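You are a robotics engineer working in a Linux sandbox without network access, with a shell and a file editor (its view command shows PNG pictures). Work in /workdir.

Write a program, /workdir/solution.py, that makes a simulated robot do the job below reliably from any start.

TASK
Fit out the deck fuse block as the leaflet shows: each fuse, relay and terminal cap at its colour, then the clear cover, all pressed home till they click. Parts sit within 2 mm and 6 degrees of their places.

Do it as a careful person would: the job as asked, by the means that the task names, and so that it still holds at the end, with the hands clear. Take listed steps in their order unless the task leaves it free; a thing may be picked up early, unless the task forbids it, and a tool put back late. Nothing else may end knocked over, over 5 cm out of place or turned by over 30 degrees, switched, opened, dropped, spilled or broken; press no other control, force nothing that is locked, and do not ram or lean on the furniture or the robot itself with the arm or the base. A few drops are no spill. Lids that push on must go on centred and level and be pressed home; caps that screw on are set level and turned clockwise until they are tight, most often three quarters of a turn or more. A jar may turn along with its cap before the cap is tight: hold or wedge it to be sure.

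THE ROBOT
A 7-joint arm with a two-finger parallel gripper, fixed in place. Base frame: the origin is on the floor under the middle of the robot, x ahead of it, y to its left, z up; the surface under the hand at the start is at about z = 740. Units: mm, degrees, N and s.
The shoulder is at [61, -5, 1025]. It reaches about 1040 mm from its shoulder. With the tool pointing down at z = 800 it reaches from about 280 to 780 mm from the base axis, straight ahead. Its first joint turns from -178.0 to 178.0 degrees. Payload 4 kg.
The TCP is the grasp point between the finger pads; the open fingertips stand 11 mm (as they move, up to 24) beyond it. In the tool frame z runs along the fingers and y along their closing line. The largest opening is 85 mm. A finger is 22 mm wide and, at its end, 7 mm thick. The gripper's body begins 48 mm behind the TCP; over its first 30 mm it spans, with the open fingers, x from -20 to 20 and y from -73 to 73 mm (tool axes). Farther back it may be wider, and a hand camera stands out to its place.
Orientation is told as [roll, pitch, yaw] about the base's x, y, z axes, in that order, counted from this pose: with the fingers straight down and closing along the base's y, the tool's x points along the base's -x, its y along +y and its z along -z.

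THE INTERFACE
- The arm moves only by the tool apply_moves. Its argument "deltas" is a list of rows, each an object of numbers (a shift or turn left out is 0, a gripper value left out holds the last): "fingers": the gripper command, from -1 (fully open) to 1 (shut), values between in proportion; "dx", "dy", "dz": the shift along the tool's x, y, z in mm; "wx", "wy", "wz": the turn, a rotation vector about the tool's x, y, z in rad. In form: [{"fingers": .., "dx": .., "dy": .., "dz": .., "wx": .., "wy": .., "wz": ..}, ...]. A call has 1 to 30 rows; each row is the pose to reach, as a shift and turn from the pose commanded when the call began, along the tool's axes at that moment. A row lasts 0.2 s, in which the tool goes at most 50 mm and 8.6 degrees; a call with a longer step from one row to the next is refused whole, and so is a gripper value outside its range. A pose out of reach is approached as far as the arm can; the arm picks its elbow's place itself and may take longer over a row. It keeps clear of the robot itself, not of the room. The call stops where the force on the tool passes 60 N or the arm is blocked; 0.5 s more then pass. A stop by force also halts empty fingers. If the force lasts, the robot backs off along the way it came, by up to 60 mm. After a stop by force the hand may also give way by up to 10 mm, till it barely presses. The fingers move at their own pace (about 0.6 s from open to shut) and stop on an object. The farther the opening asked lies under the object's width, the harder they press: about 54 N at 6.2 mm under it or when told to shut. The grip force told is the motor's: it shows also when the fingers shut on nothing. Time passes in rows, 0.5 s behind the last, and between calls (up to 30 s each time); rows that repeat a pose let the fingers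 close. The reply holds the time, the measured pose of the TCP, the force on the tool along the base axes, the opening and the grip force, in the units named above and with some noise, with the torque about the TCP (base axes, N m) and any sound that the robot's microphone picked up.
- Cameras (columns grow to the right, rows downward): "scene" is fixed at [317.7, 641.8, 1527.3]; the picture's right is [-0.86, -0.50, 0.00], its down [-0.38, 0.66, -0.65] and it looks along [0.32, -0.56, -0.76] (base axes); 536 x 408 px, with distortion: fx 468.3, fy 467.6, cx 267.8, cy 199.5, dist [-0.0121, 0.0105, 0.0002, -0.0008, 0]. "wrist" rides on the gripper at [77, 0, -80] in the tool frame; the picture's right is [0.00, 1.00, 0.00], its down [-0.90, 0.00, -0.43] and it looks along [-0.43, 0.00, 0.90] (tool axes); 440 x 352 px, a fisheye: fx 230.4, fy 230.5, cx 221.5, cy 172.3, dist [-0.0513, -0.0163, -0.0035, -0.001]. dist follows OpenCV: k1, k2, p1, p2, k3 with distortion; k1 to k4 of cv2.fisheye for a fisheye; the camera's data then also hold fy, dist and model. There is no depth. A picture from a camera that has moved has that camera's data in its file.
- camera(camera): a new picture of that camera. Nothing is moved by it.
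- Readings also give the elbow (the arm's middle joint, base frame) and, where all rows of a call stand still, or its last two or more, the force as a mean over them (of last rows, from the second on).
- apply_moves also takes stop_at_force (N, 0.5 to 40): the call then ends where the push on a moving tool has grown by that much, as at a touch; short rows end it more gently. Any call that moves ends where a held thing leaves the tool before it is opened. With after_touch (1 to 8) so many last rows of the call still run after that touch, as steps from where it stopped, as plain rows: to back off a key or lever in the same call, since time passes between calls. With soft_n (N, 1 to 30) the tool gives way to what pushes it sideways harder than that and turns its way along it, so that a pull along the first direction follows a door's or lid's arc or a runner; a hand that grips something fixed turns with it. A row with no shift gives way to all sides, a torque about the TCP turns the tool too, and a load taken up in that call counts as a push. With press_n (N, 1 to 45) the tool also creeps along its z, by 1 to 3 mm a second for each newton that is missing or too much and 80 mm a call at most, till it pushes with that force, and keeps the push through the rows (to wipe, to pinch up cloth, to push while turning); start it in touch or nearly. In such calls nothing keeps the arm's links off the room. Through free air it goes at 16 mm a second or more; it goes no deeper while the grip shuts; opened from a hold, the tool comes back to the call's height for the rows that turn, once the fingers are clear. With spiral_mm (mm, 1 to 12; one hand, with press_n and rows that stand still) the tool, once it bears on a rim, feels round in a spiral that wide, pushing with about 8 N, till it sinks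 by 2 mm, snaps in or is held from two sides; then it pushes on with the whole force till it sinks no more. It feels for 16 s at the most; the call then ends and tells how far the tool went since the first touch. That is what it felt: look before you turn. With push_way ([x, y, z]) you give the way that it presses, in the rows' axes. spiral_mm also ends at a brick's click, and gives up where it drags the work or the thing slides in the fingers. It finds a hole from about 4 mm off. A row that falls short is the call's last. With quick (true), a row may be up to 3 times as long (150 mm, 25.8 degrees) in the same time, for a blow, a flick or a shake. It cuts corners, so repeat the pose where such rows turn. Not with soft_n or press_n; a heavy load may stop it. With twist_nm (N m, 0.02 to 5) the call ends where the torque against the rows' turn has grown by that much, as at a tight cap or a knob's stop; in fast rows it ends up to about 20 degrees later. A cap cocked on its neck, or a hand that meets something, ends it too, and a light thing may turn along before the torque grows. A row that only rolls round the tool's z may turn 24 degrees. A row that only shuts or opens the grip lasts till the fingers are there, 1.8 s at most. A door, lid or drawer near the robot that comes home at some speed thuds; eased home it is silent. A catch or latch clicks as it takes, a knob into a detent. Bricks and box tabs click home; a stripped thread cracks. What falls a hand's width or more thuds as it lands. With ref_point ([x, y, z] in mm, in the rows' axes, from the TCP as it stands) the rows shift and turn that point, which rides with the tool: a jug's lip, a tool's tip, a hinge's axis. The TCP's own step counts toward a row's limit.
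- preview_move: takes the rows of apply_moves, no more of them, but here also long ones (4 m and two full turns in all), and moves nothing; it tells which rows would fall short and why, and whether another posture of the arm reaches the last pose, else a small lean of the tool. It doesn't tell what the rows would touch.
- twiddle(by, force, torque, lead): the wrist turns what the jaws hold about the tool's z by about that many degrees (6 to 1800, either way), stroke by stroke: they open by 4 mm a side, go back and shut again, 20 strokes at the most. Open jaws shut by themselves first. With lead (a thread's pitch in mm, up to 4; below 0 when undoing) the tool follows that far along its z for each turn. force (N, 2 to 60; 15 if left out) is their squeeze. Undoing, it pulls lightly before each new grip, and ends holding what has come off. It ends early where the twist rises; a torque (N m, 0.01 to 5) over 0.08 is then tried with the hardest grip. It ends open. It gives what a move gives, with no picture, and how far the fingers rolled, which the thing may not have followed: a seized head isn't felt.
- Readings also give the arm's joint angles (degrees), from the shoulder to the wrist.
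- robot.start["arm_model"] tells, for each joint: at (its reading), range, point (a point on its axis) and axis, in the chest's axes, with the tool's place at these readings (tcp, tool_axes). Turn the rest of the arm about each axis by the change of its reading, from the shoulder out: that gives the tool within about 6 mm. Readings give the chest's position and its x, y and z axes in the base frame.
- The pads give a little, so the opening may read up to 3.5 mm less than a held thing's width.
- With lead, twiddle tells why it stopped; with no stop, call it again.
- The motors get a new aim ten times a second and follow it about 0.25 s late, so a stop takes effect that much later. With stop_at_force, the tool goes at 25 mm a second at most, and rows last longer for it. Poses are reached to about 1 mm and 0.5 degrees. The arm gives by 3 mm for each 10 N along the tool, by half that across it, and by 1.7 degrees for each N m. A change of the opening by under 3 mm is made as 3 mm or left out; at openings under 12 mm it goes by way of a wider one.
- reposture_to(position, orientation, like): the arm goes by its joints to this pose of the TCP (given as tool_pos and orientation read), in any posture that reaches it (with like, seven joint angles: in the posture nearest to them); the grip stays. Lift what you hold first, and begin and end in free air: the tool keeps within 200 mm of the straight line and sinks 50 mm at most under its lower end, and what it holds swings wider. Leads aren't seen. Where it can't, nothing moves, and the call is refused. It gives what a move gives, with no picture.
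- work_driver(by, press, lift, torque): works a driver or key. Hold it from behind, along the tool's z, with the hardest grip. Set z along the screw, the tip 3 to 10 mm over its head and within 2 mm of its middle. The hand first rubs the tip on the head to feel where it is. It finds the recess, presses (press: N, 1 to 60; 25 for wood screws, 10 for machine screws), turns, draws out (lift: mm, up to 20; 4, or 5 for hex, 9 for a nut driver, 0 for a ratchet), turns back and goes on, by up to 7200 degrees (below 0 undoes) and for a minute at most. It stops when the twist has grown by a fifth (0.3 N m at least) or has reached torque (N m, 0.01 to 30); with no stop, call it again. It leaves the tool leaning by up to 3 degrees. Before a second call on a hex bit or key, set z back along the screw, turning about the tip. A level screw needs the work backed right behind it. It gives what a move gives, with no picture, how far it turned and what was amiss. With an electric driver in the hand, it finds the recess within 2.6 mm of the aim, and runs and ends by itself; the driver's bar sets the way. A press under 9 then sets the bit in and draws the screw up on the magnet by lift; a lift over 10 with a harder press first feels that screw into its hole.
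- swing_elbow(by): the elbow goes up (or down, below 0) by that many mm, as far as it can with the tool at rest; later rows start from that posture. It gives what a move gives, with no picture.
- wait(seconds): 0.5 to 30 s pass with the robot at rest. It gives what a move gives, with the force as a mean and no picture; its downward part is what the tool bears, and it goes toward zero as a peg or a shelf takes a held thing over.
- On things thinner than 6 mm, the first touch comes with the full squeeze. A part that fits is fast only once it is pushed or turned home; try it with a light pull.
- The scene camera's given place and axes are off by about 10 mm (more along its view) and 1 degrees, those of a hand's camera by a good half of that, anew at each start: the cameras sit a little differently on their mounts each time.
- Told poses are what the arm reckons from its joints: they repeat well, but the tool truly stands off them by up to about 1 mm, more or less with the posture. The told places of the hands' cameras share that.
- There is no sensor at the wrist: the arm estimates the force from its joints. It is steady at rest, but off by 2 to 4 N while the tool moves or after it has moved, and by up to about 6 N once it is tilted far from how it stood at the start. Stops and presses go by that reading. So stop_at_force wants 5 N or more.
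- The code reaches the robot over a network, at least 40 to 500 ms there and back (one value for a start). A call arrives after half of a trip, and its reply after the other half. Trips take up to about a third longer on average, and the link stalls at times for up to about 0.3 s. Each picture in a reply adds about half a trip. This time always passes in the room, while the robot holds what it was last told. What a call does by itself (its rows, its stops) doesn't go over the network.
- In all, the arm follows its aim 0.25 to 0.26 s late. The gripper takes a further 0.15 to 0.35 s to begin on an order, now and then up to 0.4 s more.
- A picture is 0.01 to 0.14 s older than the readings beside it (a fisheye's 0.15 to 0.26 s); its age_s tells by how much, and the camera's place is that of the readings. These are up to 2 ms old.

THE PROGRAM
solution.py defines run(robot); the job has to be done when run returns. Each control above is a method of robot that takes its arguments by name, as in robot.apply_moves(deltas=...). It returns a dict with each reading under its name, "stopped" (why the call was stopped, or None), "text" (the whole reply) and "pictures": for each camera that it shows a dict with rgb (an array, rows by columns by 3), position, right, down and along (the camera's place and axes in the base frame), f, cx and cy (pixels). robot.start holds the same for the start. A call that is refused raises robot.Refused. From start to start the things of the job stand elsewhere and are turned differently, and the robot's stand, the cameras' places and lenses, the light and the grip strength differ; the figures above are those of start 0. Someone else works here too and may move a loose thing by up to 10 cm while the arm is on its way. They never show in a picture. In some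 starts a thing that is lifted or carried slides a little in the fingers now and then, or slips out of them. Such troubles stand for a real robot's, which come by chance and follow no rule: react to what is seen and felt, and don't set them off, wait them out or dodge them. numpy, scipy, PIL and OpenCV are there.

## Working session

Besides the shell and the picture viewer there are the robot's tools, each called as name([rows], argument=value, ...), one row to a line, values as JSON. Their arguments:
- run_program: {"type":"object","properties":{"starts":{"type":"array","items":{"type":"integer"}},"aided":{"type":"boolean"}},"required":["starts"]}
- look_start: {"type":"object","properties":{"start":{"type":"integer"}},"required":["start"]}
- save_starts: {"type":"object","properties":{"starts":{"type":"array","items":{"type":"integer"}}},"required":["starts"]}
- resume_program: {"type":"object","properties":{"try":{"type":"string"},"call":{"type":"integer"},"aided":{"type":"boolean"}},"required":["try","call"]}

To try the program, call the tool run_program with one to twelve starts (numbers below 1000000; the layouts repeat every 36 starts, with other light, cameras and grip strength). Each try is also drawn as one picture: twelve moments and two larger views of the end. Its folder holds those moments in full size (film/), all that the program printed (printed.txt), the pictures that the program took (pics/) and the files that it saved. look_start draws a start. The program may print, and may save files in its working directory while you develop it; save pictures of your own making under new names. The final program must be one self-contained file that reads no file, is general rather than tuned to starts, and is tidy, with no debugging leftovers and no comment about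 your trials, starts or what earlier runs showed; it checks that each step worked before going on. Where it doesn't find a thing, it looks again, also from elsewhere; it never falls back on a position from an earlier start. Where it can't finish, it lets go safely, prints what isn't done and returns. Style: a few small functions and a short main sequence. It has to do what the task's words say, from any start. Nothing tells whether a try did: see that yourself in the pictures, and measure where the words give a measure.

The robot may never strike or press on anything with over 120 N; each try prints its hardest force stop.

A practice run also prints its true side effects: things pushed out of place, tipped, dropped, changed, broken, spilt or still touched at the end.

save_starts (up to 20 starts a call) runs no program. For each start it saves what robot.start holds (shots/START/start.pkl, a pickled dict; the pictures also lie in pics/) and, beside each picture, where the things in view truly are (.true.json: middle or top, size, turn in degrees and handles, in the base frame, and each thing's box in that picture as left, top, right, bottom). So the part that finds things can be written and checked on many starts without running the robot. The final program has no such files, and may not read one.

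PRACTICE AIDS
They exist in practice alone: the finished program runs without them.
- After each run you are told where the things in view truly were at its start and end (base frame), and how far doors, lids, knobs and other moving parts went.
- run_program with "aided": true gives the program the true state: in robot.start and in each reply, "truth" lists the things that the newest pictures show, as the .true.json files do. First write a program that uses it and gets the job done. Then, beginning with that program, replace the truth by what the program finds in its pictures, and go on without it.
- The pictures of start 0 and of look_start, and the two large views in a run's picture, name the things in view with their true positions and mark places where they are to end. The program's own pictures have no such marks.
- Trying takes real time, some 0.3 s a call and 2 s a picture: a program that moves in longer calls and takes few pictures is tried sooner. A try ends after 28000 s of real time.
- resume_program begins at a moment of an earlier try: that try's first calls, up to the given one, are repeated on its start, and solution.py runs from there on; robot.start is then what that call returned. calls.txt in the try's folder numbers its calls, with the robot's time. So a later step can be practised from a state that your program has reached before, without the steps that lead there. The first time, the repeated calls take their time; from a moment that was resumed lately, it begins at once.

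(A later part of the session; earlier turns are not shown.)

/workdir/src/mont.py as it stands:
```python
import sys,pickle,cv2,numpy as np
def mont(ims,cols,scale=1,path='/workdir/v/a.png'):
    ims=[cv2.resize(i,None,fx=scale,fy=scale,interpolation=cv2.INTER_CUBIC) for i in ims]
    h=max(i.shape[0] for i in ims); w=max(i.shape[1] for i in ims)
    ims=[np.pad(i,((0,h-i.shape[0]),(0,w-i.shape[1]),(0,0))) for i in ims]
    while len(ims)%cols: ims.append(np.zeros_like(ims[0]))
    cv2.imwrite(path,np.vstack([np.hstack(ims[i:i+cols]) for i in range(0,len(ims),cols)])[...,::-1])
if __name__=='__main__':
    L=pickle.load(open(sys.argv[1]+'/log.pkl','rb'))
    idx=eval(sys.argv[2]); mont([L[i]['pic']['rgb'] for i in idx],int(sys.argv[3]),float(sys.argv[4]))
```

```bash
cd /workdir; cat p/f_bench.py p/g_plan.py
```

```text
# ---------------------------------------------------------------- getting about and looking

FLOOR = KIT[0] + TABLE
FIXTURES = KIT[1:] + LEAFLET + BASKET
# A look is a point on the mat, the hand's heading, the view's slant and its distance.
AT_BLOCK = [(0, 0, 180, 0, 260), (0, 0, 180, -25, 190), (0, 40, 90, 25, 180), (0, -50, 60, 15, 180),
            (0, -40, 270, 25, 180), (0, 60, 300, 15, 180)]
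QUARTERS = [(-95, 210), (60, 215), (60, 355), (-95, 365)]
EVERYWHERE = ([(0, -270, 270, 25, 230), (-120, -180, 270, 25, 200), (-120, -180, 180, 0, 230), (0, -270, 180, -10, 250),
               (0, -270, 90, 0, 250), (-60, -40, 90, 15, 220), (-30, 30, 180, 0, 230), (-60, 60, 270, 15, 220)]
              + [(x, y, 270, 30, 175) for x, y in QUARTERS] + [(x, y, 180, -15, 175) for x, y in QUARTERS[::-1]]
              + [(x, y, 90, 30, 175) for x, y in QUARTERS])


class Bench:
    """The arm, its camera and what is known of the parts."""

    def __init__(self, robot):
        self.arm, self.kit = Arm(robot), np.eye(4)
        self.parts, self.held, self.misses = [], None, []
        self.camera = Camera(robot.start['pictures']['wrist'], self.arm.reading)

    def others(self, *parts):
        return [part for part in self.parts if part not in (*parts, self.held) and part.pose is not None]

    def things(self, *but):
        return union(part.kind.solid.at(part.pose) for part in self.others(*but))

    def room(self):
        """What the hand keeps clear of on its way, with the places where unseen parts might stand."""
        solid = FLOOR + FIXTURES + self.things()
        if not self.parts or any(part.pose is None for part in self.parts if part.kind is COVER):
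            solid += box((-195, 135), (-420, -140), (MAT, MAT + 65))
        unsure = not self.parts or any(part.pose is None for part in self.parts)
        return solid + box((-195, 135), 840, (MAT, MAT + 40)) if unsure else solid

    def travel(self, goal, load=Solid()):
        """Takes the hand and its load to the goal, in as low a bow as is free."""
        arm, body, room = self.arm, hand(self.arm.opening or self.arm.width) + load, self.room()
        ends = body.gaps(np.array([arm.aim, goal]), room).min(0)
        for rise, bow in itertools.product((0, 25, 50, 90), (0, 30, 70, 120)):
            lift = shift(rise * (Z - 0.2 * arm.outward(origin(goal))))
            path = arm.swing(lift @ arm.aim, lift @ goal)
            path[:, :3, 3] += bow * np.sin(np.linspace(0, np.pi, 25))[:, None] * (Z - 0.4 * arm.outward(origin(goal)))
            if np.all(body.gaps(path, room) > np.minimum(ends - 0.5, 10)) and np.isfinite(arm.strain(path[3:-3])).all():
                break
        else:
            raise Trouble('no free way for the hand')
        check(arm.follow(np.vstack([path, goal[None]])))

    def snapshot(self):
        picture = self.arm.robot.camera(camera='wrist')['pictures']['wrist']
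        return View(self.camera, picture, self.kit, self.arm.width + 5 * bool(self.held))

    def picture(self, load=Solid()):
        """A new view's backdrop without the parts. It also tells the arm where the kit is, seen from there."""
        view = self.snapshot()
        hiding = self.things() + load.at(view.tool)
        trust = len(view.showing(KIT_EDGES, KIT + hiding)) / 2500
        if register(view, hiding) < 0.55:
            view.place(self.kit)
            if trust > 0.08 and register(view, hiding, rough=True) > 0.6:
                trust = 1
            else:
                view.place(self.kit)
        self.kit, self.arm.kit = nudged(self.kit, trust * step_between(self.kit, view.kit)), view.kit
        view.tell_hues()
        return Backdrop(view, SCENERY + [(view.fingers.grown(2), ANY)])

    def go_see(self, x, y, heading, slant, distance):
        """Goes to the free pose that is nearest to the look. Returns whether there is one."""
        target = np.array([x, y, -15.0])
        sideways = np.cross(self.arm.outward(target), Z)
        poses = np.array([shift(target) @ turn(sideways, out) @ turn(Z, heading) @ turn(Y, -slant) @ DOWN
                          @ shift(0, 0, -distance - extra) @ turn(Y, 15) @ shift(-77, 0, 80)
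                          for out in (0, 10, -10, 20, -20, 30) for extra in (0, 30, 60)])
        free = (self.arm.strain(poses) < 0.8) & (hand(OPEN).gaps(poses, self.room()).min(1) > 12)
        if free.any():
            self.arm.opening = OPEN
            self.travel(poses[np.argmax(free)])
        return free.any()

    def find_kit(self):
        """Finds the block, and on it how the camera really sits on the hand."""
        arm = self.arm
        for azimuth in (-8, -35, 20, -60, 45):
            arm.reposture(turn(Z, azimuth) @ shift(595, 0, 1000) @ turn(Y, -28) @ turn(Z, 180) @ DOWN)
            kit = spot_block(self.snapshot(), BLOCK_HEIGHT)
            if kit is not None:
                arm.kit = self.kit = kit
                views = [self.snapshot() for look in AT_BLOCK if self.go_see(*look)]
                arm.kit = self.kit = calibrate(views)
                if np.median([register(view, Solid()) for view in views]) > 0.6:
                    return views
                arm.kit = self.kit = np.eye(4)
        raise Trouble("the fuse block isn't in sight")

    def survey(self, looks=EVERYWHERE):
        backs = [self.picture() for look in looks if self.go_see(*look)]
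        locate(backs, self.parts)
        return backs

    def search(self, point):
        """Looks round the point from close by, and everywhere if a part is still missing."""
        self.survey([(*point[:2], *look, 175) for look in ((270, 30), (180, -15), (180, 20), (90, 30))])
        if any(part.pose is None for part in self.parts):
            self.survey()
# ---------------------------------------------------------------- choosing grips

# The room that each box of the hand needs, and the room beside the part that the open fingers may have.
NEEDS = np.array([0.6, 0.6, 0.6, 0.6, 2, 2, 3, 5, 5, 4, 4, 5])
SLACKS = {4.5: 0.0, 2.2: 1.5}
HOVER, RELEASE, REGRIP_COST, WORST = 55.0, 3.0, 4.0, 55.0
LAY_DOWN = np.array([(-145, y) for y in range(110, -390, -70)])


@dataclass
class Move:
    """A grip (the tool's pose in the part's frame) and the pose that it takes the part to."""
    cost: float
    hold: np.ndarray = None
    width: float = 0
    slack: float = 0
    target: np.ndarray = None
    stage: int = 0


def grips_across(side, width, wide, high, step=7.5):
    """Tool poses that close along the side's y on faces of that size, each with its width and a cost."""
    offsets = np.array(list(itertools.product(np.arange(-12, 13, 3.0), [0], np.arange(-9, 14, 1.5) - tip(width))))
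    tools = (turn(Y, np.arange(0, 360, step))[:, None] @ shift(offsets)).reshape(-1, 4, 4)
    face = lattice(1 / 13, 6, 0, 6) * (wide, 0, high)
    x, _, z = np.moveaxis(apply(inv(tools), face), -1, 0)
    touched = (np.abs(x) < 10.5) & (z < tip(width) - 0.5) & (z > tip(width) - 37)
    area = touched.mean(1) * max(wide, 8) * high
    middle = touched @ face / np.maximum(touched.sum(1), 1)[:, None]
    costs = 150 / (area + 1) + (middle[:, 0] / 4) ** 2 + (middle[:, 2] / 15) ** 2 + (x.mean(1) / 12) ** 2
    tools, costs = side @ tools[costs < 6.5], costs[costs < 6.5]
    return np.vstack([tools, tools @ turn(Z, 180)]), np.full(2 * len(tools), width), np.tile(costs, 2)


def grips(*sets):
    return tuple(np.concatenate(column) for column in zip(*sets))


ACROSS_X, ACROSS_Y = turn(Z, 90), np.eye(4)
GRIPS = {FUSE: grips(grips_across(ACROSS_X, 29.2, 8.9, 21.6), grips_across(ACROSS_Y, 8.9, 29.2, 21.6)),
         RELAY: grips(grips_across(ACROSS_X, 28, 28, 25), grips_across(ACROSS_Y, 28, 28, 25)),
         CAP: grips(*(grips_across(turn(Z, angle), 22, 1, 22, 15) for angle in range(0, 180, 30))),
         COVER: grips(grips_across(ACROSS_X, 12, 48, 20), grips_across(ACROSS_Y, 48, 12, 20))}


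def skew_grips(part, pose):
    """Grips from above that close in any level direction, on whatever stands out that way."""
    holds, widths, costs = [], [], []
    bottom = part.kind.body.at(pose).corners()[:, 2].min()
    for heading in turn(Z, bearing(pose[:3, 2]) + np.arange(0, 360, 10)):
        x, y, z = apply(inv(heading) @ pose, (part.kind.body + part.kind.pins).corners()).T
        ends = y > y.max() - 1, y < y.min() + 1
        touches, highest = [x[end].mean() for end in ends], min(z[end].max() for end in ends)
        cost = 4 + (np.ptp(touches) / 10) ** 2 + 1.5 * sum(np.ptp(x[end]) < 12 for end in ends)
        for aside, slant, rise in itertools.product(range(-8, 9, 4), range(-20, 21, 10), (1.3, 3, 7, 12)):
            height = bottom + rise + 11 * np.sin(np.radians(abs(slant)))
            holds.append(heading @ shift(np.mean(touches) + aside, (y.max() + y.min()) / 2, height) @ turn(Y, slant) @ DOWN
                         @ shift(0, 0, -tip(np.ptp(y))))
            widths.append(round(np.ptp(y)))
            costs.append(cost + (aside / 4) ** 2 + 2 * max(height + 4 - highest, 0))
    return inv(pose) @ np.array(holds), np.array(widths), np.array(costs)


def hand_cost(tools, widths, slack, things):
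    """The cost of passing things closely; endless where the hand has less room than it needs."""
    costs = np.zeros(len(tools))
    for width in np.unique(widths):
        mine = widths == width
        spare = hand(width + 2 * slack).gaps(tools[mine], things, 10) - NEEDS
        free = (spare > 0).all(1) & (hand(width).gaps(tools[mine], FLOOR, 6) > NEEDS).all(1)
        costs[mine] = np.where(free, 2 * np.exp(-np.abs(spare) / 1.5).sum(1), np.inf)
    return costs


def posture_cost(arm, part, poses, holds, widths, most_slant):
    """The cost of the arm's posture for each pair of a pose of the part and a grip."""
    tools = poses[:, None] @ holds
    slant = lean(-tools[..., :3, 2])
    lowest = tools[..., 2, 3] + tip(widths) * tools[..., 2, 2] - 11 * np.abs(tools[..., 2, 0]) - widths / 2 * np.abs(tools[..., 2, 1])
    sound = (slant < most_slant) & (lowest > apply(poses, part.kind.body.corners())[..., 2].min(1)[:, None] + 0.4)
    costs = np.where(sound, 2.5 * (slant / most_slant) ** 2, np.inf)
    if sound.any():
        costs[sound] += 3 * np.maximum(arm.strain(tools[sound]), arm.strain(shift(0, 0, 20) @ tools[sound] @ shift(0, 0, -HOVER)))
    return costs


def best_move(bench, part, pose, choices, targets, onward, things, most_slant, limit):
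    """The cheapest of the grips that takes the part from the pose to one of the targets, with its onward cost."""
    holds, widths, costs = choices
    costs = costs + posture_cost(bench.arm, part, pose[None], holds, widths, 58)[0]
    for miss in inv(pose) @ np.reshape(bench.misses, (-1, 4, 4)):
        costs += 6 * (length(origin(holds) - origin(miss)) < 8) * (np.abs(holds[:, :3, 1] @ miss[:3, 1]) > 0.96)
    holds, widths, costs = (column[costs < limit] for column in (holds, widths, costs))
    totals = costs + onward[:, None] + posture_cost(bench.arm, part, targets, holds, widths, most_slant)
    slacks, best = np.zeros(len(holds)), Move(limit)
    while totals.size and totals.min() < best.cost:
        t, g = np.unravel_index(np.argsort(totals, None)[:min(200, np.sum(totals < best.cost))], totals.shape)
        new = np.unique(g[slacks[g] == 0])
        if len(new):
            taking = np.array([cost + hand_cost(pose @ holds[new], widths[new], slack, things) for slack, cost in SLACKS.items()])
            totals[:, new] += taking.min(0)
            slacks[new] = np.array(list(SLACKS))[taking.argmin(0)]
            continue
        full = totals[t, g] + hand_cost(targets[t] @ holds[g], widths[g], RELEASE, things)
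        totals[t, g], i = np.inf, np.argmin(full)
        if full[i] < best.cost:
            best = Move(full[i], holds[g[i]], widths[g[i]], slacks[g[i]], targets[t[i]])
    return best


def on_mat(part, poses, things):
    """The poses set down on the first free spots of the mat, with their tops toward either end of the board."""
    poses = turn(Z, -bearing(poses[:, :3, 2])) @ frame(poses[:, :3, :3], np.zeros(3))
    poses[:, 2, 3] = MAT - apply(poses, part.kind.solid.corners())[..., 2].min(1)
    poses = np.vstack([turn(Z, 90) @ poses, turn(Z, 270) @ poses])
    spots = [shift(x, y, 0) @ poses for x, y in LAY_DOWN]
    return np.reshape([spot for spot in spots if part.kind.solid.gaps(spot, things, 25).min() > 20][:2], (-1, 4, 4))


def laid_out(part, pose):
    """Whether the part already lies as on_mat would lay it."""
    return resting(part, pose) and length(LAY_DOWN - origin(pose)[:2]).min() < 10 and abs(pose[1, 2]) > 0.94


def places(bench, part, pose, stage, things):
    """Targets and their onward costs: the part's seats at stage 0, holders at stage 1, then spots on the mat."""
    if stage == 0:
        taken = [origin(other.pose) for other in bench.parts if other.seated]
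        targets = [seat for seat in part.seats if all(length(origin(seat) - spot) > 15 for spot in taken)]
        onward = np.zeros(len(targets))
    elif stage == 1:
        targets = [holder for holder in part.kind.holders if part.kind.solid.gaps(holder, things).min() > 3]
        onward = [REGRIP_COST + route(bench, part, holder, [0], things).cost for holder in targets]
    else:
        targets = on_mat(part, part.kind.rests if stage == 2 else pose[None], things)
        onward = 20 - 12 * np.round(targets[:, 2, 2])
    yaws = np.arange(0, 360, 360 if stage > 1 else 30 if part.kind is CAP else 180)
    targets = (np.reshape(targets, (-1, 1, 4, 4)) @ turn(Z, yaws)).reshape(-1, 4, 4)
    return targets, np.repeat(onward, len(yaws))


def route(bench, part, pose, stages, things, keep_free=Solid(), given=None):
    """The first move of the cheapest way to a seat, by way of holders and the mat where the grip must change."""
    best = Move(WORST)
    for stage in stages:
        if best.cost > (0, 7, 24, 27)[stage] and not (stage > 1 and laid_out(part, pose)):
            choices = given or (skew_grips(part, pose) if stage == 3 else GRIPS[part.kind])
            move = best_move(bench, part, pose, choices, *places(bench, part, pose, stage, things + keep_free),
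                             FIXTURES + things, 58 if stage else 36, best.cost)
            if move.hold is not None:
                best, move.stage = move, stage
    return best


def reroute(bench, move, stages):
    """A move for the held part with the grip that it has."""
    part, given = bench.held, (move.hold[None], np.array([move.width]), np.zeros(1))
    pose = bench.arm.aim @ inv(move.hold)
    return route(bench, part, pose, stages, bench.things(), given=given)


def plan(bench, wanted):
    """The next part to take, and its move: one of the wanted parts, or else one that is in their way."""
    move, part = min(((route(bench, part, part.pose, range(4), bench.things(part)), part) for part in wanted),
                     key=lambda pair: pair[0].cost)
    if move.hold is not None:
        return part, move
    others = sorted((other for other in bench.others(part) if not other.seated),
                    key=lambda other: length(origin(other.pose) - origin(part.pose)))
    for away in [[other] for other in others] + [others[:count] for count in (2, 3, 4)]:
        if route(bench, part, part.pose, range(4), bench.things(part, *away)).hold is not None:
            for other in away:
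                keep_free = box(110, 110, 60).at(shift(origin(part.pose))) + other.kind.solid.at(other.pose)
                move = route(bench, other, other.pose, range(1, 4), bench.things(other), keep_free)
                if move.hold is not None:
                    return other, move
    raise Trouble(f'there is no room to take the {part.name}')
```

```bash
cd /workdir; cat p/h_work.py p/z_main.py src/dev.py src/b.sh src/mk.sh
```

```text
# ---------------------------------------------------------------- handling the parts

TOUCH, FIRM = 8.0, 45.0
# How far above its place a part first meets it.
ENTRY = {FUSE: 12.5, RELAY: 11.4, CAP: 18.0, COVER: 8.0}
# Where to feel for the opening: along the pads, then across them.
PROBES = np.array([(0, 0), (2.5, 0), (-2.5, 0), (0, 2.2), (0, -2.2), (5, 0), (-5, 0)])


def confirm(bench, part):
    """Looks at the part from where the hand is and sets its pose right. Returns how far off it was."""
    back, = with_parts([bench.picture()], bench.others(part))
    before, part.pose = part.pose, refit(back, part)
    say('confirm', step_between(before, part.pose)[[0, 1, 5]] * (1, 1, 57.3), doubt([back], part, part.pose))
    if doubt([back], part, part.pose) > 0.3:
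        raise Trouble(f"the {part.name} isn't where it was")
    return apart(before, part.pose)


def take(bench, part, move):
    """Grips the part and lifts it, unless it turns out to lie so that another grip may be better."""
    arm = bench.arm
    arm.opening = move.width + 2 * move.slack
    bench.travel(part.pose @ move.hold @ shift(0, 0, -HOVER))
    distance, angle = confirm(bench, part)
    if distance > 2.5 or angle > 8 and part.kind is not CAP:
        return False
    tool = part.pose @ move.hold
    bench.misses.append(tool)
    check(arm.reach(tool @ shift(0, 0, -26), 8))
    arm.settle(tool @ shift(0, 0, -26))
    stop = arm.reach(tool, 5, stop_at_force=TOUCH)
    note('at', arm, tool, stop)
    if apart(arm.pose, tool)[0] > 2.5:
        raise Trouble(f'the fingers met something at the {part.name}')
    move.hold = inv(part.pose) @ arm.pose
    arm.grip(0)
    note('shut', arm, tool)
    if not (15 < arm.width if move.stage == 3 else -3.5 < arm.width - move.width < 2.5):
        raise Trouble(f"the {part.name} isn't between the fingers")
    bench.held = part
    check(arm.line(shift(20 * (part.pose[:3, 2] if part.pose[2, 2] > 0.9 else Z)) @ arm.aim, 6))
    note('lifted', arm, tool)
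    check(arm.line(shift(20 * Z) @ arm.aim, 12))
    check_grip(bench)
    bench.misses.pop()
    return True


def check_grip(bench):
    if bench.arm.width < 5:
        raise Trouble(f'the {bench.held.name} has left the fingers')


def let_go(bench, pose):
    arm = bench.arm
    bench.held.pose, bench.held = pose, None
    arm.grip(arm.width + 2 * RELEASE)
    check(arm.line(arm.aim @ shift(0, 0, -HOVER), 10))


def press(arm, tool, idle):
    """Pushes down ever harder, till a click. The arm gives outward as it pushes, so the aim leads that way."""
    relaxed, clicks = arm.aim, arm.clicks
    for _ in range(9):
        missing = FIRM - (arm.force - idle)[2]
        if arm.clicks > clicks or missing < 2 or length((origin(arm.pose) - origin(tool))[:2]) > 2.5:
            break
        check(arm.line(shift(-0.6 * min(missing, 12) * (Z + 0.33 * arm.outward(origin(tool)))) @ arm.aim, 4))
        note('press', arm, tool, arm.clicks)
    height = (origin(arm.pose) - origin(tool))[2]
    check(arm.line(relaxed, 8))
    return height


def enter(bench, part, move, slid):
    """Feels for the socket or holder with the held part. Returns the tool's pose for it and the force at rest."""
    arm, along = bench.arm, unit(np.cross(bench.arm.aim[:3, 1], Z))
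    along *= np.sign(dot(along, -slid) + 1e-6)
    for probe in PROBES:
        tool = shift(probe @ [along, np.cross(Z, along)]) @ move.target @ move.hold
        above = shift(0, 0, ENTRY[part.kind] + 4 + max(-3 * slid[2], 0)) @ tool
        check(arm.reach(above, 10))
        arm.settle(above)
        idle = arm.force
        note('above', arm, above, probe)
        check(arm.reach(shift(0, 0, 2) @ tool, 4))
        note('down', arm, tool, arm.clicks)
        check_grip(bench)
        if (origin(arm.pose) - origin(tool))[2] < ENTRY[part.kind] - 2.5 + max(-2.5 * slid[2], 0):
            return tool, idle
        check(arm.line(above, 8))
    return None, None


def press_on_top(bench, part, seat):
    """Presses a part home with the shut fingertips. Returns whether it went all the way."""
    arm = bench.arm
    tool = frame(arm.aim[:3, :3], origin(seat) + Z * (part.kind.body.corners()[:, 2].max() + 0.3)) @ shift(0, 0, -tip(0))
    check(arm.reach(shift(0, 0, 35) @ tool, 10))
    arm.grip(0)
    arm.settle(shift(0, 0, 35) @ tool)
    idle, clicks = arm.force, arm.clicks
    check(arm.reach(tool, 4))
    height = press(arm, tool, idle)
    check(arm.line(shift(0, 0, HOVER) @ arm.aim, 10))
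    return arm.clicks > clicks or height < 1.5


def put(bench, part, move):
    arm = bench.arm
    load = part.kind.solid.at(inv(move.hold))
    bench.travel(shift(0, 0, HOVER) @ move.target @ move.hold, load)
    check_grip(bench)
    back, = with_parts([bench.picture(load)], bench.others())
    back.view.extra = part.name, move.hold, move.stage
    if move.stage > 1:
        check(arm.reach(shift(0, 0, 20) @ move.target @ move.hold, 10))
        stop = arm.reach(shift(0, 0, -1) @ move.target @ move.hold, 4, stop_at_force=TOUCH)
        note('down', arm, move.target @ move.hold, stop)
        let_go(bench, move.target if move.stage == 2 else None)
        return move.stage == 2 and confirm(bench, part)
    slid, clicks = slide(back, part, move.hold), arm.clicks
    say('slid', slid)
    tool, idle = enter(bench, part, move, slid)
    if tool is None:
        raise Trouble(f"the {part.name} doesn't go in")
    if move.stage == 0 and arm.clicks == clicks:
        press(arm, tool, idle)
    let_go(bench, move.target)
    part.seated = move.stage == 0 and (arm.clicks > clicks or press_on_top(bench, part, move.target))
    if move.stage == 0 and not part.seated:
        raise Trouble(f"the {part.name} doesn't click home")


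def recover(bench, move):
    """Sets down what the hand still holds, and takes the open hand out of the way."""
    arm, part = bench.arm, bench.held
    if part and arm.width > 5:
        arm.line(shift(0, 0, 40) @ arm.pose, 8)
        move = reroute(bench, move, [2, 3])
        if move.hold is not None and arm.width > 5:
            try:
                return put(bench, part, move)
            except Trouble:
                pass
    if bench.held:
        bench.held.pose, bench.held = None, None
    if arm.opening == 0:
        arm.grip(arm.width + 12)
    arm.line(arm.pose @ shift(0, 0, -30), 10)


def fit_out(bench, wanted):
    for _ in range(20):
        left = [part for part in wanted if not part.seated]
        if not left:
            return
        if all(part.pose is None for part in left):
            bench.survey()
            continue
        part, move = plan(bench, [part for part in left if part.pose is not None])
        say('\n==', part.name, origin(part.pose).round(), 'st', move.stage, 'cost', round(move.cost), 'w', move.width, move.slack, 'sl', round(lean(-(part.pose @ move.hold)[:3, 2])), round(lean(-(move.target @ move.hold)[:3, 2])), origin(move.target).round(), 't', round(bench.arm.reply['time_s']), 'pic', len(_LOG))
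        try:
            if take(bench, part, move):
                put(bench, part, move)
            if part.pose is None:
                bench.search(origin(move.target))
        except Trouble as trouble:
            say('TROUBLE', trouble)
            recover(bench, move)
            bench.search(apply(bench.arm.pose, 60 * Z[None])[0])
            say('missing', [p.name for p in bench.parts if p.pose is None])
    raise Trouble(f"the {wanted[0].name} isn't seated")
def run(robot):
    bench = Bench(robot)
    try:
        bench.parts = list_parts(bench.find_kit())
        bench.survey()
        for _, wanted in itertools.groupby(bench.parts, lambda part: part.name):
            fit_out(bench, list(wanted))
    except (Trouble, robot.Refused) as trouble:
        print('Stopped:', trouble)
    finally:
        bench.arm.line(shift(0, 0, 80) @ bench.arm.aim)
        bench.snapshot()
        dump(bench)
import pickle as _pk, time as _tm
_LOG=[]; _out=open('dev.txt','w')
def say(*a):
    print(*[np.array2string(x,precision=2,suppress_small=True,max_line_width=200) if isinstance(x,np.ndarray) else round(x,2) if isinstance(x,float) else x for x in a],file=_out,flush=True)
_snap=Bench.snapshot
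def _snapshot(self):
    r=self.arm.robot.camera(camera="wrist"); pic=r['pictures']['wrist']
    v=View(self.camera,pic,self.kit,self.arm.width+5*bool(self.held)); v.n=len(_LOG)
    _LOG.append(dict(pic=pic,tool=self.arm.reading,width=self.arm.width,truth=r.get('truth'),t=self.arm.reply['time_s'],view=v,parts=[(p.name,p.pose,p.seated) for p in self.parts]))
    return v
Bench.snapshot=_snapshot
def dump(bench):
    for l in _LOG:
        v=l.pop('view'); l['kit']=v.kit; l['extra']=getattr(v,'extra',None)
    _pk.dump(dict(log=_LOG,mount=bench.camera.mount,shoulder=bench.arm.shoulder,kit=bench.arm.kit,parts=[(p.name,p.pose,p.seated) for p in bench.parts]),open('run.pkl','wb'))
def note(tag,arm,goal,*more):
    s=step_between(goal,arm.pose)
    say(f'  {tag:8}',s[:3].round(1),np.degrees(s[3:]).round(1),'lag',(origin(arm.pose)-origin(arm.aim)).round(1),'F',arm.force.round(0),'w',arm.width,*[m.round(0) if isinstance(m,np.ndarray) else m[:60] if isinstance(m,str) else m for m in more])
cd /workdir; src/mk.sh p/[a-y]_*.py src/dev.py p/z_main.py
#!/bin/bash
# usage: mk.sh extra.py ...  -> /workdir/solution.py
cd /workdir; o=solution.py; : > $o; first=1
for f in "$@"; do [ $first = 1 ] || printf '\n\n' >> $o; first=0; cat $f >> $o; done
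python -c "import ast;ast.parse(open('solution.py').read())"
```

```bash
cd /workdir; sed -n 160,320p runs/018_start5/dev.txt | cut -c1-190
```

```text
== grey relay [-145.   39.  -10.] st 1 cost 10 w 28 4.5 sl 45 45 [ 45. 258.   2.] t 679 pic 65
confirm [0. 0. 0.] 0.03
  at       [-0.1 -0.4  0.2] [-0.   0.1 -0.1] lag [ 0.  -1.2 -0.3] F [-1.  2.  2.] w 37.7 None
  shut     [-0.1 -0.2  0.3] [-0.1 -0.4 -0.1] lag [ 0.  -1.  -0.2] F [-1.  2.  1.] w 28.1
  lifted   [-0.2 -0.1 20.2] [-0.1 -0.4 -0.1] lag [-0.1 -0.9 -0.3] F [-1.  1. -1.] w 28.1
slid [0. 0. 0.]
  above    [ 0.3 -0.3 -0.1] [-0.   0.   0.4] lag [ 0.1 -1.  -0.7] F [-1.  2. -0.] w 28.1 [0. 0.]
  down     [ 0.5 -0.1  2.8] [ 0.   0.  -0.1] lag [ 0.5 -1.1  0.1] F [-1.  1.  0.] w 28.1 10

== grey relay [ 45. 258.   2.] st 0 cost 1 w 28 4.5 sl 0 0 [  0. -55.  26.] t 711 pic 67
confirm [ 0.22 -0.89  0.88] 0.0
  at       [ 0.5 -0.5 -0.2] [-0.1 -0.2 -0.2] lag [ 0.3 -1.3 -0.6] F [ 0. -0.  1.] w 37.7 None
  shut     [ 0.3 -0.3  0.2] [ 0.  -0.1 -0.2] lag [ 0.1 -1.1 -0.2] F [-2. -0.  1.] w 28.1
  lifted   [ 0.4 -0.2 20.2] [ 0.  -0.2 -0.1] lag [ 0.2 -1.  -0.2] F [-1.  1. -1.] w 28.1
slid [-0.   -0.77 -0.63]
  above    [ 0.3 -0.  -0.4] [ 0.2 -0.   0.1] lag [ 0.3 -1.  -0.5] F [-3.  0.  0.] w 28.1 [0. 0.]
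  down     [1.1 1.7 8.7] [-0.1 -0.2  0.1] lag [1.3 0.7 6.1] F [-3.  3. 10.] w 28.1 10
  press    [0.9 1.8 8.2] [-0.2 -0.6  0.2] lag [ 3.4 -0.1 12.8] F [-3.  3. 18.] w 28.1 10
  press    [0.5 1.9 5.6] [-0.4 -1.   0.1] lag [ 5.2 -0.8 17.4] F [-2.  3. 24.] w 28.1 10
  press    [0.1 1.9 4.7] [-0.6 -1.4  0.1] lag [ 7.  -1.6 23.7] F [-2.  3. 33.] w 28.1 10
  press    [0.2 1.5 0.9] [-0.5 -1.5  0.1] lag [ 9.3 -2.9 27.1] F [ 1.  0. 37.] w 28.1 11

== black relay [ 45. 196.   2.] st 0 cost 1 w 28 4.5 sl 1 0 [ 46. -55.  26.] t 755 pic 69
confirm [-0.18  0.06 -0.49] 0.04
  at       [ 0.3  0.2 -0.2] [-0.4 -0.2 -0.1] lag [-0.  -1.2 -0.6] F [ 0. -0.  2.] w 37.7 None
  shut     [0.5 0.2 0.3] [-0.4 -0.2 -0.1] lag [ 0.2 -1.2 -0.1] F [-0. -0.  3.] w 28.1
  lifted   [ 0.7  0.  19.8] [-0.4 -0.2 -0.1] lag [ 0.6 -1.4 -0.6] F [-1. -1. -1.] w 28.1
slid [-0.39  0.    0.32]
  above    [0.1 0.3 0.2] [ 0.4 -0.1 -0. ] lag [-0.3 -1.4 -0.3] F [-0.  1.  1.] w 28.1 [0. 0.]
  down     [1.2 0.3 9.3] [-0.2 -0.2 -0. ] lag [ 0.8 -1.1  7. ] F [-2. -0. 11.] w 28.1 11
  above    [-0.4  0.4  0.3] [-0.1  0.  -0. ] lag [-0.1 -1.3 -0.5] F [-1. -0.  0.] w 28.1 [2. 0.]
  down     [-0.3  0.3 10.7] [-0.1 -0.1  0.1] lag [-0.5 -1.   8.2] F [-5.  2. 15.] w 28.1 11
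  above    [-0.8  0.4 -0.9] [-0.1  0.  -0. ] lag [-0.4 -1.3 -0.3] F [ 1. -0.  2.] w 28.1 [-2.  0.]
  down     [2.1 0.4 9.6] [-0.2 -0.5  0.1] lag [ 1.6 -0.9  7.3] F [-1.  0. 12.] w 28.1 11
  above    [-0.3 -0.3 -0.6] [-0.1  0.  -0. ] lag [-0.8 -1.6 -0.9] F [-2. -1.  1.] w 28.1 [0. 2.]
  down     [ 1.  -1.4  9.2] [-0.5 -0.1 -0. ] lag [ 0.1 -3.   6.3] F [-3. -2. 11.] w 28.1 11
  above    [-0.4  0.1 -0.3] [-0.1  0.  -0. ] lag [-0.7 -1.3 -0.9] F [ 0. -0.  1.] w 28.1 [ 0. -2.]
  down     [ 0.7 -0.3 12. ] [ 0.  -0.3 -0. ] lag [ 0.  -1.7  9.1] F [-3.  1. 15.] w 28.1 11
  above    [ 0.2  0.4 -0.9] [ 0.1  0.2 -0. ] lag [-0.1 -1.  -1.2] F [-1. -0.  1.] w 28.1 [5. 0.]
  down     [ 0.3 -0.2 12.1] [ 0.  -0.7 -0. ] lag [ 0.1 -1.2  8.9] F [-4.  2. 14.] w 28.1 11
  above    [ 0.1  0.4 -0.1] [ 0.1  0.2 -0. ] lag [-0.6 -0.9 -0.5] F [ 1.  0. -1.] w 28.1 [-5.  0.]
  down     [ 0.3 -0.4 12. ] [ 0.  -0.1 -0. ] lag [-0.3 -1.4  9.5] F [-3.  1. 14.] w 28.1 11
TROUBLE the black relay doesn't go in
  down     [0.2 0.2 0.6] [0.1 0.  0. ] lag [-0.4 -1.2  0.5] F [-2. -0.  5.] w 28.1 None
missing []

== black relay [-145.   40.   -1.] st 0 cost 1 w 28 4.5 sl 0 0 [ 46. -55.  26.] t 854 pic 76
confirm [0.05 0.15 0.13] 0.03
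  at       [-0.1  0.1  0.1] [0.  0.2 0. ] lag [-0.2 -0.8 -1.1] F [ 0. -0.  1.] w 36.8 None
  shut     [0.  0.2 0.3] [0.  0.2 0. ] lag [-0.1 -0.7 -0.9] F [-0. -0.  1.] w 28.1
  lifted   [-0.1 -0.  20.2] [0.  0.2 0. ] lag [-0.1 -0.9 -1. ] F [-1.  0. -0.] w 28.1
TROUBLE stopped in row 4: the held thing left the tool; the commanded pose is now the measured one
missing []

== black relay [ 45. 320.   2.] st 0 cost 1 w 28 4.5 sl 1 0 [-46. -55.  26.] t 892 pic 81
confirm [0. 0. 0.] 0.03
  at       [ 0.5 -0.8  0.2] [ 0.1 -0.4 -0.4] lag [ 0.4 -0.   0. ] F [-1.  0.  2.] w 36.8 None
  shut     [ 0.5 -0.4  0.5] [ 0.1 -0.4 -0.3] lag [0.4 0.4 0.3] F [-1.  2.  2.] w 28.1
  lifted   [ 0.4 -1.5 19.9] [ 0.1 -0.4 -0.4] lag [ 0.2 -0.4 -0.3] F [-1. -0. -1.] w 28.1
slid [-0.39  0.    0.32]
  above    [-0.4 -0.3  0.3] [ 0.2 -0.4  0.3] lag [ 0.  -0.4  0.2] F [-1. -1.  1.] w 28.1 [0. 0.]
  down     [1.2 1.5 9.3] [-0.1 -0.1 -0. ] lag [1.2 1.2 7.5] F [-3.  1. 13.] w 28.1 11
  above    [-0.1  0.1 -0.1] [-0.  -0.1 -0. ] lag [-0.  -0.1 -0.3] F [-2. -1.  1.] w 28.1 [2. 0.]
  down     [-0.3  0.1 10.1] [-0.  -0.2  0.1] lag [-0.3 -0.   7.8] F [-6.  2. 16.] w 28.1 11
  above    [-0.   0.1  0. ] [-0.  -0.1 -0. ] lag [-0.3  0.6  0. ] F [0. 0. 0.] w 28.1 [-2.  0.]
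  down     [1.8 1.  8.5] [0.3 0.  0.2] lag [1.5 1.7 6.6] F [-2.  3. 10.] w 28.1 11
  press    [2.3 1.3 6. ] [ 0.1 -0.4  0.2] lag [ 4.2  1.1 11.3] F [-1.  2. 17.] w 28.1 11
  press    [-0.2 -0.1  5.7] [-0.1 -0.3 -0.2] lag [ 2.1 -0.8 12.7] F [-2. -0. 20.] w 0.0 11
  press    [-0.3  0.3  4.7] [-0.3 -0.6 -0.2] lag [ 4.2 -1.3 18.9] F [-3. -0. 29.] w 0.0 11
TROUBLE stopped in row 4: the force on the tool passed its limit at 60 N (the readings are from after the stop); the commanded pose is now the measured one
missing []

== black relay [-46. -55.  26.] st 0 cost 1 w 28 4.5 sl 0 0 [ 46. -55.  26.] t 971 pic 87
confirm [-0.11  0.16 -0.03] 0.02
  at       [-0.4  0.3 -0.1] [ 0.2 -0.1  0.3] lag [-1.   0.  -0.6] F [-1.  0.  1.] w 36.8 None
  shut     [-0.2  0.7  0.4] [ 0.1 -0.1  0.3] lag [-0.8  0.4 -0.1] F [-1.  2.  1.] w 28.1
  lifted   [-1.4  3.1 11.7] [ 0.9  0.4 -0.5] lag [-2.   2.7 -8.8] F [  4.   3. -23.] w 28.1
slid [ 0.  0. -0.]
TROUBLE stopped in row 3: the force on the tool passed its limit at 64 N (the readings are from after the stop); the commanded pose is now the measured one
  down     [ 0.9 -0.   1. ] [-0.1 -0.1 -0.1] lag [ 4.4 -0.6  2.8] F [-2.  1.  6.] w 28.1 None
missing []

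== black relay [-146.  -29.   -1.] st 0 cost 1 w 28 4.5 sl 1 0 [ 46. -55.  26.] t 1025 pic 94
confirm [ 0.17 -0.02 -0.85] 0.04
  at       [ 1.  -0.2  0.1] [ 0.1  0.1 -0.2] lag [ 4.6 -0.4  0.8] F [-0. -0.  2.] w 37.1 None
  shut     [ 1.  -0.3  0.4] [-0.1 -0.4 -0.2] lag [ 4.6 -0.5  1.1] F [-0.  0.  1.] w 28.1
  lifted   [ 0.6 -0.5 19.8] [-0.1 -0.4 -0.1] lag [ 4.1 -0.4  0.5] F [-1.  2. -1.] w 28.1
slid [-0.39  0.    0.32]
TROUBLE stopped in row 2: the force on the tool passed its limit at 73 N (the readings are from after the stop); the commanded pose is now the measured one
  down     [-0.6  0.1 -1. ] [-0.   0.  -0.1] lag [-0.7  0.  -0.1] F [ 1.  0. -0.] w 28.1 None
missing []

== black relay [-145.  -30.   -1.] st 0 cost 1 w 28 4.5 sl 1 0 [-46. -55.  26.] t 1082 pic 101
confirm [ 0.36 -0.14  0.5 ] 0.04
  at       [-0.3 -0.5  0.4] [-0.2  0.1 -0.1] lag [-0.6 -0.2 -0.4] F [-1. -0.  1.] w 37.1 None
  shut     [-0.2 -0.4  0.6] [-0.2  0.1  0.4] lag [-0.5 -0.1 -0.2] F [-1.  1.  2.] w 28.1
  lifted   [ 0.3 -0.4 20.4] [-0.3  0.   0.4] lag [-0.3  0.2 -0.4] F [ 0.  1. -1.] w 28.1
slid [-0.39  0.    0.32]
  above    [-0.4  0.  -0.4] [-0.3  0.2  0. ] lag [-0.5  0.3 -0.7] F [-2.  0.  2.] w 28.1 [0. 0.]
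  down     [ 0.6 -0.4  2.2] [ 0.2 -0.   0. ] lag [ 0.2 -0.1 -0.5] F [0. 1. 1.] w 28.1 12
  press    [-1.9  0.6 -4.8] [ 0.2 -0.   0. ] lag [-0.1 -0.  -0.3] F [ 0. -0.  1.] w 28.1 12
  press    [ -3.7   1.4 -12.4] [ 0.2 -0.   0. ] lag [ 0.3 -0.1 -0.7] F [0. 1. 1.] w 28.1 12
  press    [-2.6  0.2 -7.3] [ 0.  -0.1 -0.3] lag [-0.  -0.2 -0.8] F [0. 1. 1.] w 0.0 12

== black relay [-145.   40.   -1.] st 0 cost 2 w 28 4.5 sl 1 0 [ 46. -55.  26.] t 1131 pic 103
confirm [ 0.34 -0.17 -0.34] 0.04
  at       [ 0.2  0.2 -0.5] [ 0.3  0.3 -0. ] lag [-0.2 -0.1 -0.6] F [0. 1. 1.] w 36.8 None
  shut     [ 0.4  0.3 -0.1] [ 0.3  0.2 -0. ] lag [-0.   0.  -0.2] F [0. 1. 1.] w 28.1
  lifted   [ 0.6 -0.  20.5] [ 0.3  0.2 -0. ] lag [-0.  -0.2  0.4] F [ 1. -0. -1.] w 28.1
slid [-0.8  -0.01  0.6 ]
TROUBLE stopped in row 2: the force on the tool passed its limit at 64 N (the readings are from after the stop); the commanded pose is now the measured one
  down     [ 0.4  0.5 -0.9] [ 0.2 -0.2  0.1] lag [0.8 1.  1.6] F [-2.  0.  1.] w 28.1 None
missing []

== black relay [-129.   75.   -9.] st 2 cost 21 w 28 4.5 sl 12 0 [-145.   40.  -10.] t 1181 pic 110
confirm [ 0.81 -2.87  1.  ] 0.04

== black relay [-128.   72.   -9.] st 2 cost 21 w 28 4.5 sl 5 8 [-145.   40.  -10.] t 1185 pic 111
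confirm [-0.38  0.94  0.  ] 0.04
  at       [-0.5  0.2 -0. ] [ 0.1 -0.  -0.3] lag [-0.1  0.8  2. ] F [-1.  1.  1.] w 36.8 None
  shut     [-0.3  0.1 -0. ] [ 0.1 -0.  -0.3] lag [0.1 0.7 2. ] F [-1.  1.  1.] w 28.1
  lifted   [-0.1  0.1 19.5] [ 0.1 -0.  -0.3] lag [0.3 0.7 1.5] F [ 0. -0. -1.] w 28.1
  down     [-0.5 -0.2  3.4] [ 0.1 -0.2  0.1] lag [0. 0. 0.] F [-1.  0.  1.] w 28.1 stopped in row 7: the force on the tool changed by as much a
confirm [0.04 2.48 0.15] 0.03

== black relay [-145.   42.  -10.] st 1 cost 10 w 28 4.5 sl 45 45 [ 45. 320.   2.] t 1216 pic 114
confirm [0. 0. 0.] 0.02
  at       [0.3 0.  0.2] [0.  0.  0.4] lag [ 0.5 -0.4 -0.1] F [-1.  1.  1.] w 37.7 None
  shut     [0.5 0.1 0.5] [ 0.  -0.1  0.4] lag [ 0.7 -0.3  0.2] F [-1.  1.  1.] w 28.1
  lifted   [ 0.3 -0.1 19.8] [0.  0.  0.4] lag [ 0.5 -0.5 -0.5] F [-1. -1. -2.] w 28.1
slid [ 0.   -0.5  -0.04]
  above    [0.  0.3 0.5] [0.  0.  0.1] lag [ 0.4 -0.1  0.2] F [-0.  2. -1.] w 28.1 [0. 0.]
  down     [-0.3  0.5  1.2] [-0.2 -0.2 -0. ] lag [ 0.1  0.4 -0.6] F [-1.  3. -1.] w 28.1 12

== black relay [ 45. 320.   2.] st 0 cost 1 w 28 4.5 sl 0 0 [ 46. -55.  26.] t 1248 pic 116
confirm [0. 0. 0.] 0.02
  at       [-0.5  0.2  0.3] [-0.1  0.2  0.1] lag [-0.2 -0.4  0.3] F [1. 1. 1.] w 37.7 None
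  shut     [-0.3  0.2  0.6] [-0.1  0.2 -0. ] lag [-0.  -0.4  0.6] F [1. 0. 1.] w 28.1
  lifted   [ 0.3 -0.1 20.5] [-0.1  0.2 -0. ] lag [ 0.6 -0.7  0.5] F [ 0.  1. -1.] w 28.1
slid [ 0. -0. -0.]
TROUBLE stopped in row 2: the force on the tool passed its limit at 74 N (the readings are from after the stop); the commanded pose is now the measured one
  down     [ 0.2 -0.1 -0.2] [ 0.3  0.1 -0.1] lag [-0.6 -0.3  1.3] F [-0.  0.  5.] w 28.1 None
missing []

== black relay [-145.   40.   -1.] st 0 cost 1 w 28 4.5 sl 1 0 [ 46. -55.  26.] t 1302 pic 123
confirm [0.02 0.07 1.11] 0.03
  at       [-0.4  0.6 -0.2] [-0.1 -0.   0. ] lag [-0.6  0.1  0.4] F [ 0. -1.  1.] w 36.8 None
  shut     [-0.3  0.5  0. ] [-0.1 -0.   0. ] lag [-0.5  0.   0.6] F [ 0. -1.  1.] w 28.1
  lifted   [-0.4  0.1 20.1] [-0.1 -0.   0. ] lag [-0.8 -0.4  0.7] F [-0. -0. -1.] w 28.1
slid [-0.39 -0.    0.32]
TROUBLE stopped in row 2: the force on the tool passed its limit at 71 N (the readings are from after the stop); the commanded pose is now the measured one
  down     [-0.1 -0.3 -0.4] [ 0.  -0.1 -0. ] lag [-0.3 -0.5 -0.6] F [-0.  1.  3.] w 28.1 None
missing []

== black relay [-146.   40.   -1.] st 0 cost 2 w 28 4.5 sl 2 0 [ 46. -55.  26.] t 1355 pic 130
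confirm [0. 0. 0.] 0.02
  at       [ 0.2  0.7 -0. ] [-0.2  0.  -0.2] lag [ 0.6  0.1 -0.9] F [-1. -1.  1.] w 37.1 None
  shut     [0.3 0.6 0.2] [-0.2  0.  -0.2] lag [ 0.7  0.  -0.7] F [-1. -1.  2.] w 28.1
  lifted   [ 0.4  0.1 20. ] [-0.2  0.  -0.2] lag [ 0.2 -0.3 -0.8] F [-0.  0. -0.] w 28.1
slid [-0.8  0.   0.6]
TROUBLE stopped in row 2: the force on the tool passed its limit at 61 N (the readings are from after the stop); the commanded pose is now the measured one
```

```bash
cd /workdir; sed -n 160,250p runs/018_start9/dev.txt | cut -c1-190; cat src/pv.py; cat src/P.py; ls runs/018_start9
```

```text
  press    [-1.1 -0.2  4.9] [ 0.3 -0.5  0.1] lag [ 1.4 -0.9 10.7] F [-2. -2. 14.] w 29.2 7
  press    [-1.5  0.2 -0.1] [ 0.2 -0.9 -0. ] lag [ 3.4 -0.9 12.9] F [ 1. -3. 17.] w 29.2 8

== red fuse [-45. 227.   0.] st 0 cost 2 w 29.2 4.5 sl 1 0 [26.  0. 24.] t 616 pic 68
confirm [-0.04 -0.14 -0.11] 0.0
  at       [ 0.1  0.2 -0.6] [ 0.1 -0.  -0.1] lag [ 0.1 -0.  -0.1] F [ 1. -1.  2.] w 38.2 None
  shut     [ 0.1  0.2 -0.4] [ 0.1 -0.  -0.1] lag [ 0.1 -0.   0.1] F [ 1. -1.  2.] w 29.2
  lifted   [ 0.9 -0.3 19.9] [ 0.1 -0.1 -0.1] lag [ 0.7 -0.2  0.4] F [ 0. -1. -1.] w 29.2
slid [-0.   -0.39  0.32]
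  above    [-0.   0.3  0.2] [-0.2  0.   0.1] lag [-0.1 -0.   0.3] F [ 2. -2. -0.] w 29.2 [0. 0.]
  down     [ 0.2 -0.4  6.2] [ 0.3  0.1 -0.1] lag [ 0.1 -0.5  4.6] F [-1. -1.  6.] w 29.2 8
  press    [ 0.1 -0.1  2.9] [ 0.1 -0.4 -0.1] lag [ 2.4 -0.6  8.5] F [ 1. -2.  9.] w 29.2 8
  press    [-0.  -0.2  0.8] [ 0.1 -0.5 -0.1] lag [ 4.6 -1.1 13.6] F [ 0. -3. 17.] w 29.2 9

== red fuse [-115.  227.    0.] st 0 cost 2 w 29.2 4.5 sl 1 0 [-26.  75.  24.] t 642 pic 70
confirm [ 0.03  0.1  -0.16] 0.01
  at       [ 0.3 -0.  -0.2] [0.  0.  0.1] lag [0.5 0.2 0.2] F [ 1. -1. -1.] w 38.2 None
  shut     [0.4 0.1 0.1] [0.  0.  0.1] lag [0.6 0.3 0.5] F [ 1. -1. -0.] w 29.2
  lifted   [ 0.3 -0.8 19.6] [0.  0.  0.1] lag [ 0.5 -0.3 -0. ] F [ 3. -2. -2.] w 29.2
slid [ 0.    0.39 -0.32]
  above    [ 0.1  0.1 -0.4] [-0.  -0.1 -0.2] lag [ 0.1 -0.2 -0. ] F [ 1. -2.  0.] w 29.2 [0. 0.]
  down     [-0.2  0.2  6.6] [-0.  -0.   0.1] lag [-0.   0.   4.6] F [-1. -2.  6.] w 29.2 9
  press    [-0.3  0.1  5.7] [ 0.1 -0.2  0. ] lag [ 2.2 -0.2 10.9] F [ 0. -2. 14.] w 29.2 9
  press    [-0.5 -0.   0.6] [ 0.2 -0.4  0. ] lag [ 4.4 -0.4 13. ] F [ 3. -2. 16.] w 29.2 10

== grey relay [ 45. 258.   2.] st 0 cost 1 w 28 4.5 sl 1 0 [  0. -55.  26.] t 669 pic 72
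confirm [0. 0. 0.] 0.0
  at       [-0.1  0.1 -0.5] [-0.1 -0.3 -0.2] lag [0.4 0.4 0.3] F [ 4. -1.  1.] w 38.2 None
  shut     [ 0.2 -0.1 -0. ] [ 0.2 -0.2 -0.2] lag [0.7 0.2 0.8] F [ 4. -1.  0.] w 28.1
  lifted   [-0.2 -0.6 19.7] [ 0.2 -0.1 -0.2] lag [ 0.5 -0.2  0.5] F [ 2. -2. -2.] w 28.1
slid [ 0.    0.77 -0.63]
  above    [ 0.1 -0.4 -0.3] [ 0.  -0.1 -0.1] lag [-0.1  0.   0.6] F [ 1. -1. -2.] w 28.1 [0. 0.]
  down     [ 0.9 -0.3  9.1] [-0.2  0.2 -0.2] lag [ 0.7 -0.3  7.7] F [-1. -1. 10.] w 28.1 10
  press    [ 0.4 -0.3  6. ] [-0.2 -0.1 -0.1] lag [ 2.5 -0.9 11.8] F [ 0. -1. 16.] w 28.1 10
  press    [-0. -0.  5.] [-0.4 -0.5 -0.1] lag [ 4.4 -1.3 18. ] F [-0. -2. 25.] w 28.1 10
  press    [ 0.1 -0.   1. ] [-0.5 -0.8 -0.1] lag [ 6.8 -1.9 21.2] F [ 3. -2. 28.] w 28.1 11

== black relay [ 23. 187.   3.] st 0 cost 1 w 28 4.5 sl 1 0 [-46. -55.  26.] t 706 pic 74
confirm [-0.87 -0.83  0.11] 0.03
  at       [-0.3 -0.3 -0.2] [0.3 0.  0.2] lag [0.3 0.3 0.5] F [ 2. -1.  0.] w 37.4 None
  shut     [ 0.1 -0.6  0.2] [ 0.3 -0.1  0.1] lag [ 0.7 -0.   0.9] F [ 3. -2.  0.] w 28.1
  lifted   [-2.6 -0.5  0.4] [0.1 0.7 0.3] lag [ -2.    0.2 -18.9] F [ 11.  -0. -24.] w 28.1
TROUBLE stopped in row 4: the arm was blocked; the commanded pose is now the measured one
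missing []

== black relay [-82. 137.  -5.] st 0 cost 3 w 28 4.5 sl 20 8 [-46. -55.  26.] t 741 pic 79
confirm [  1.92   3.33 -42.23] 0.01

== black relay [-80. 140.  -5.] st 0 cost 3 w 28 4.5 sl 13 15 [-46. -55.  26.] t 748 pic 80
confirm [-0.03 -6.42 16.79] 0.03

== black relay [-80. 134.  -5.] st 0 cost 3 w 28 4.5 sl 13 15 [-46. -55.  26.] t 754 pic 81
confirm [-1.88 -2.38  3.87] 0.03

== black relay [-82. 131.  -5.] st 0 cost 3 w 28 4.5 sl 13 15 [-46. -55.  26.] t 756 pic 82
confirm [0. 0. 0.] 0.03
  at       [-0.8  2.6 12.1] [ 0.  -0.1  0.1] lag [0. 0. 0.] F [ 2. -3.  1.] w 37.1 stopped in row 6: the force on the tool changed by as much a
TROUBLE the fingers met something at the black relay
missing []

== black relay [-83. 132.   2.] st 0 cost 2 w 28 4.5 sl 7 0 [-46. -55.  26.] t 778 pic 87
confirm [0. 0. 0.] 0.01
  at       [-0.9  0.3  0. ] [-0.   0.1  0.1] lag [-1.6 -0.  -0.5] F [ 2. -1. -1.] w 36.7 None
  shut     [ 0.3 -0.5  0.8] [-0.1 -0.  -0. ] lag [-0.4 -0.8  0.3] F [ 3. -3. -1.] w 28.1
  lifted   [-7.7 -0.2  1.5] [-0.4  1.3  0.4] lag [ -7.1   1.6 -18.8] F [  4.   1. -33.] w 28.1
TROUBLE stopped in row 6: the held thing left the tool; the commanded pose is now the measured one
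missing []

== black relay [  -6. -166.   12.] st 0 cost 5 w 28 4.5 sl 35 30 [ 46. -55.  26.] t 812 pic 92
confirm [0. 0. 0.] 0.12
  at       [-2.9 -9.7 15.4] [-0.   0.   0.1] lag [0. 0. 0.] F [ 3. -2.  2.] w 37.1 stopped in row 4: the force on the tool changed by as much a
TROUBLE the fingers met something at the black relay
missing []

== clear cover [ -61. -175.  -11.] st 3 cost 50 w 44 4.5 sl 10 10 [-145.   40.   -5.] t 846 pic 97
confirm [  4.17   6.65 -27.4 ] 0.0

== clear cover [ -57. -168.  -11.] st 3 cost 44 w 52 4.5 sl 10 10 [-145.  110.   -5.] t 858 pic 98
confirm [ 0.2   0.25 -2.61] 0.0
  at       [-2.5 -2.3 18.2] [-0.1 -0.1  0.1] lag [0. 0. 0.] F [ 1. -1. -1.] w 61.2 stopped in row 5: the force on the tool changed by as much a
TROUBLE the fingers met something at the clear cover
missing []

== black relay [  -3. -172.    6.] st 3 cost 34 w 43 4.5 sl 20 20 [-145.   40.   -1.] t 894 pic 103
confirm [  1.65   1.6  -19.52] 0.0

== black relay [  -2. -170.    6.] st 3 cost 35 w 43 4.5 sl 20 20 [-145.   40.   -1.] t 903 pic 104
confirm [ 0.   -0.4   0.63] 0.0
  at       [1.8 1.7 7.3] [ 0.1 -0.   0.2] lag [0. 0. 0.] F [-0. -2.  2.] w 52.6 stopped in row 7: the force on the tool changed by as much a
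TROUBLE the fingers met something at the black relay
missing []
from lay import *
def getrun(r):
    D=pickle.load(open(f'/workdir/runs/{r}/run.pkl','rb')); L=D['log']; cam=Camera(L[0]['pic'],L[0]['tool']); cam.mount=D['mount']
    return D,L,cam
def getview(L,cam,i):
    l=L[i]; v=View(cam,l['pic'],l['kit'],l['width']); v.n=i; return v
if __name__=='__main__':
    ims=[]; sc=float(os.environ.get('SC',1)); crop=os.environ.get('CROP')
    for a in sys.argv[1:]:
        r,idx=a.split(':'); D,L,cam=getrun(r)
        for i in eval(f'[{idx}]'):
            im=L[i]['pic']['rgb'].copy()
            if crop: im=im[110:300,130:310].copy()
            im=cv2.resize(im,None,fx=sc,fy=sc,interpolation=cv2.INTER_CUBIC)
            cv2.putText(im,str(i),(4,16),0,0.6,(255,0,255),2); ims.append(im)
    mont(ims,int(os.environ.get('COLS',3)))
import glob,os,sys,pickle,time,json
sys.path.insert(0,'/workdir/src')
from mont import mont
for _f in sorted(glob.glob('/workdir/p/[a-y]_*.py')): exec(compile(open(_f).read(),_f,'exec'))
np.set_printoptions(precision=2,suppress=True,linewidth=170)
def load(r): return pickle.load(open(f'/workdir/runs/{r}/log.pkl','rb'))
def draw(v,edges,solid,scale=2,im=None,col=(255,0,255)):
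    if im is None: im=cv2.resize(np.clip(v.rgb,0,255).astype(np.uint8),None,fx=scale,fy=scale,interpolation=cv2.INTER_CUBIC)
    e=edges if solid is None else v.showing(edges,solid)
    for p in v.project(e[:,0]): cv2.circle(im,tuple(((p+0.5)*scale-0.5).round().astype(int)),1,col,-1)
    return im
PAL=np.array([(150,180,220),(60,60,60),(170,130,90),(0,0,255),(0,190,0),(255,255,0),(255,120,0),(255,0,0)],np.uint8)
def showh(h):
    im=np.zeros(h.shape+(3,),np.uint8)
    for b,c in zip((MAT_BLUE,WOOD,DARK,LIGHT,BLUE,GREEN,YELLOW,ORANGE,RED),((150,180,220),(170,130,90),(40,40,40),(230,230,230),(0,0,255),(0,190,0),(255,255,0),(255,120,0),(255,0,0))): im[h&b>0]=c
    im[h==(DARK|WOOD)]=(90,60,30); im[h==(DARK|MAT_BLUE)]=(50,70,110); im[h==ANY]=(128,0,128)
    return im
calls.txt
dev.txt
film
film.png
pics
printed.txt
run.pkl
solution.py
```

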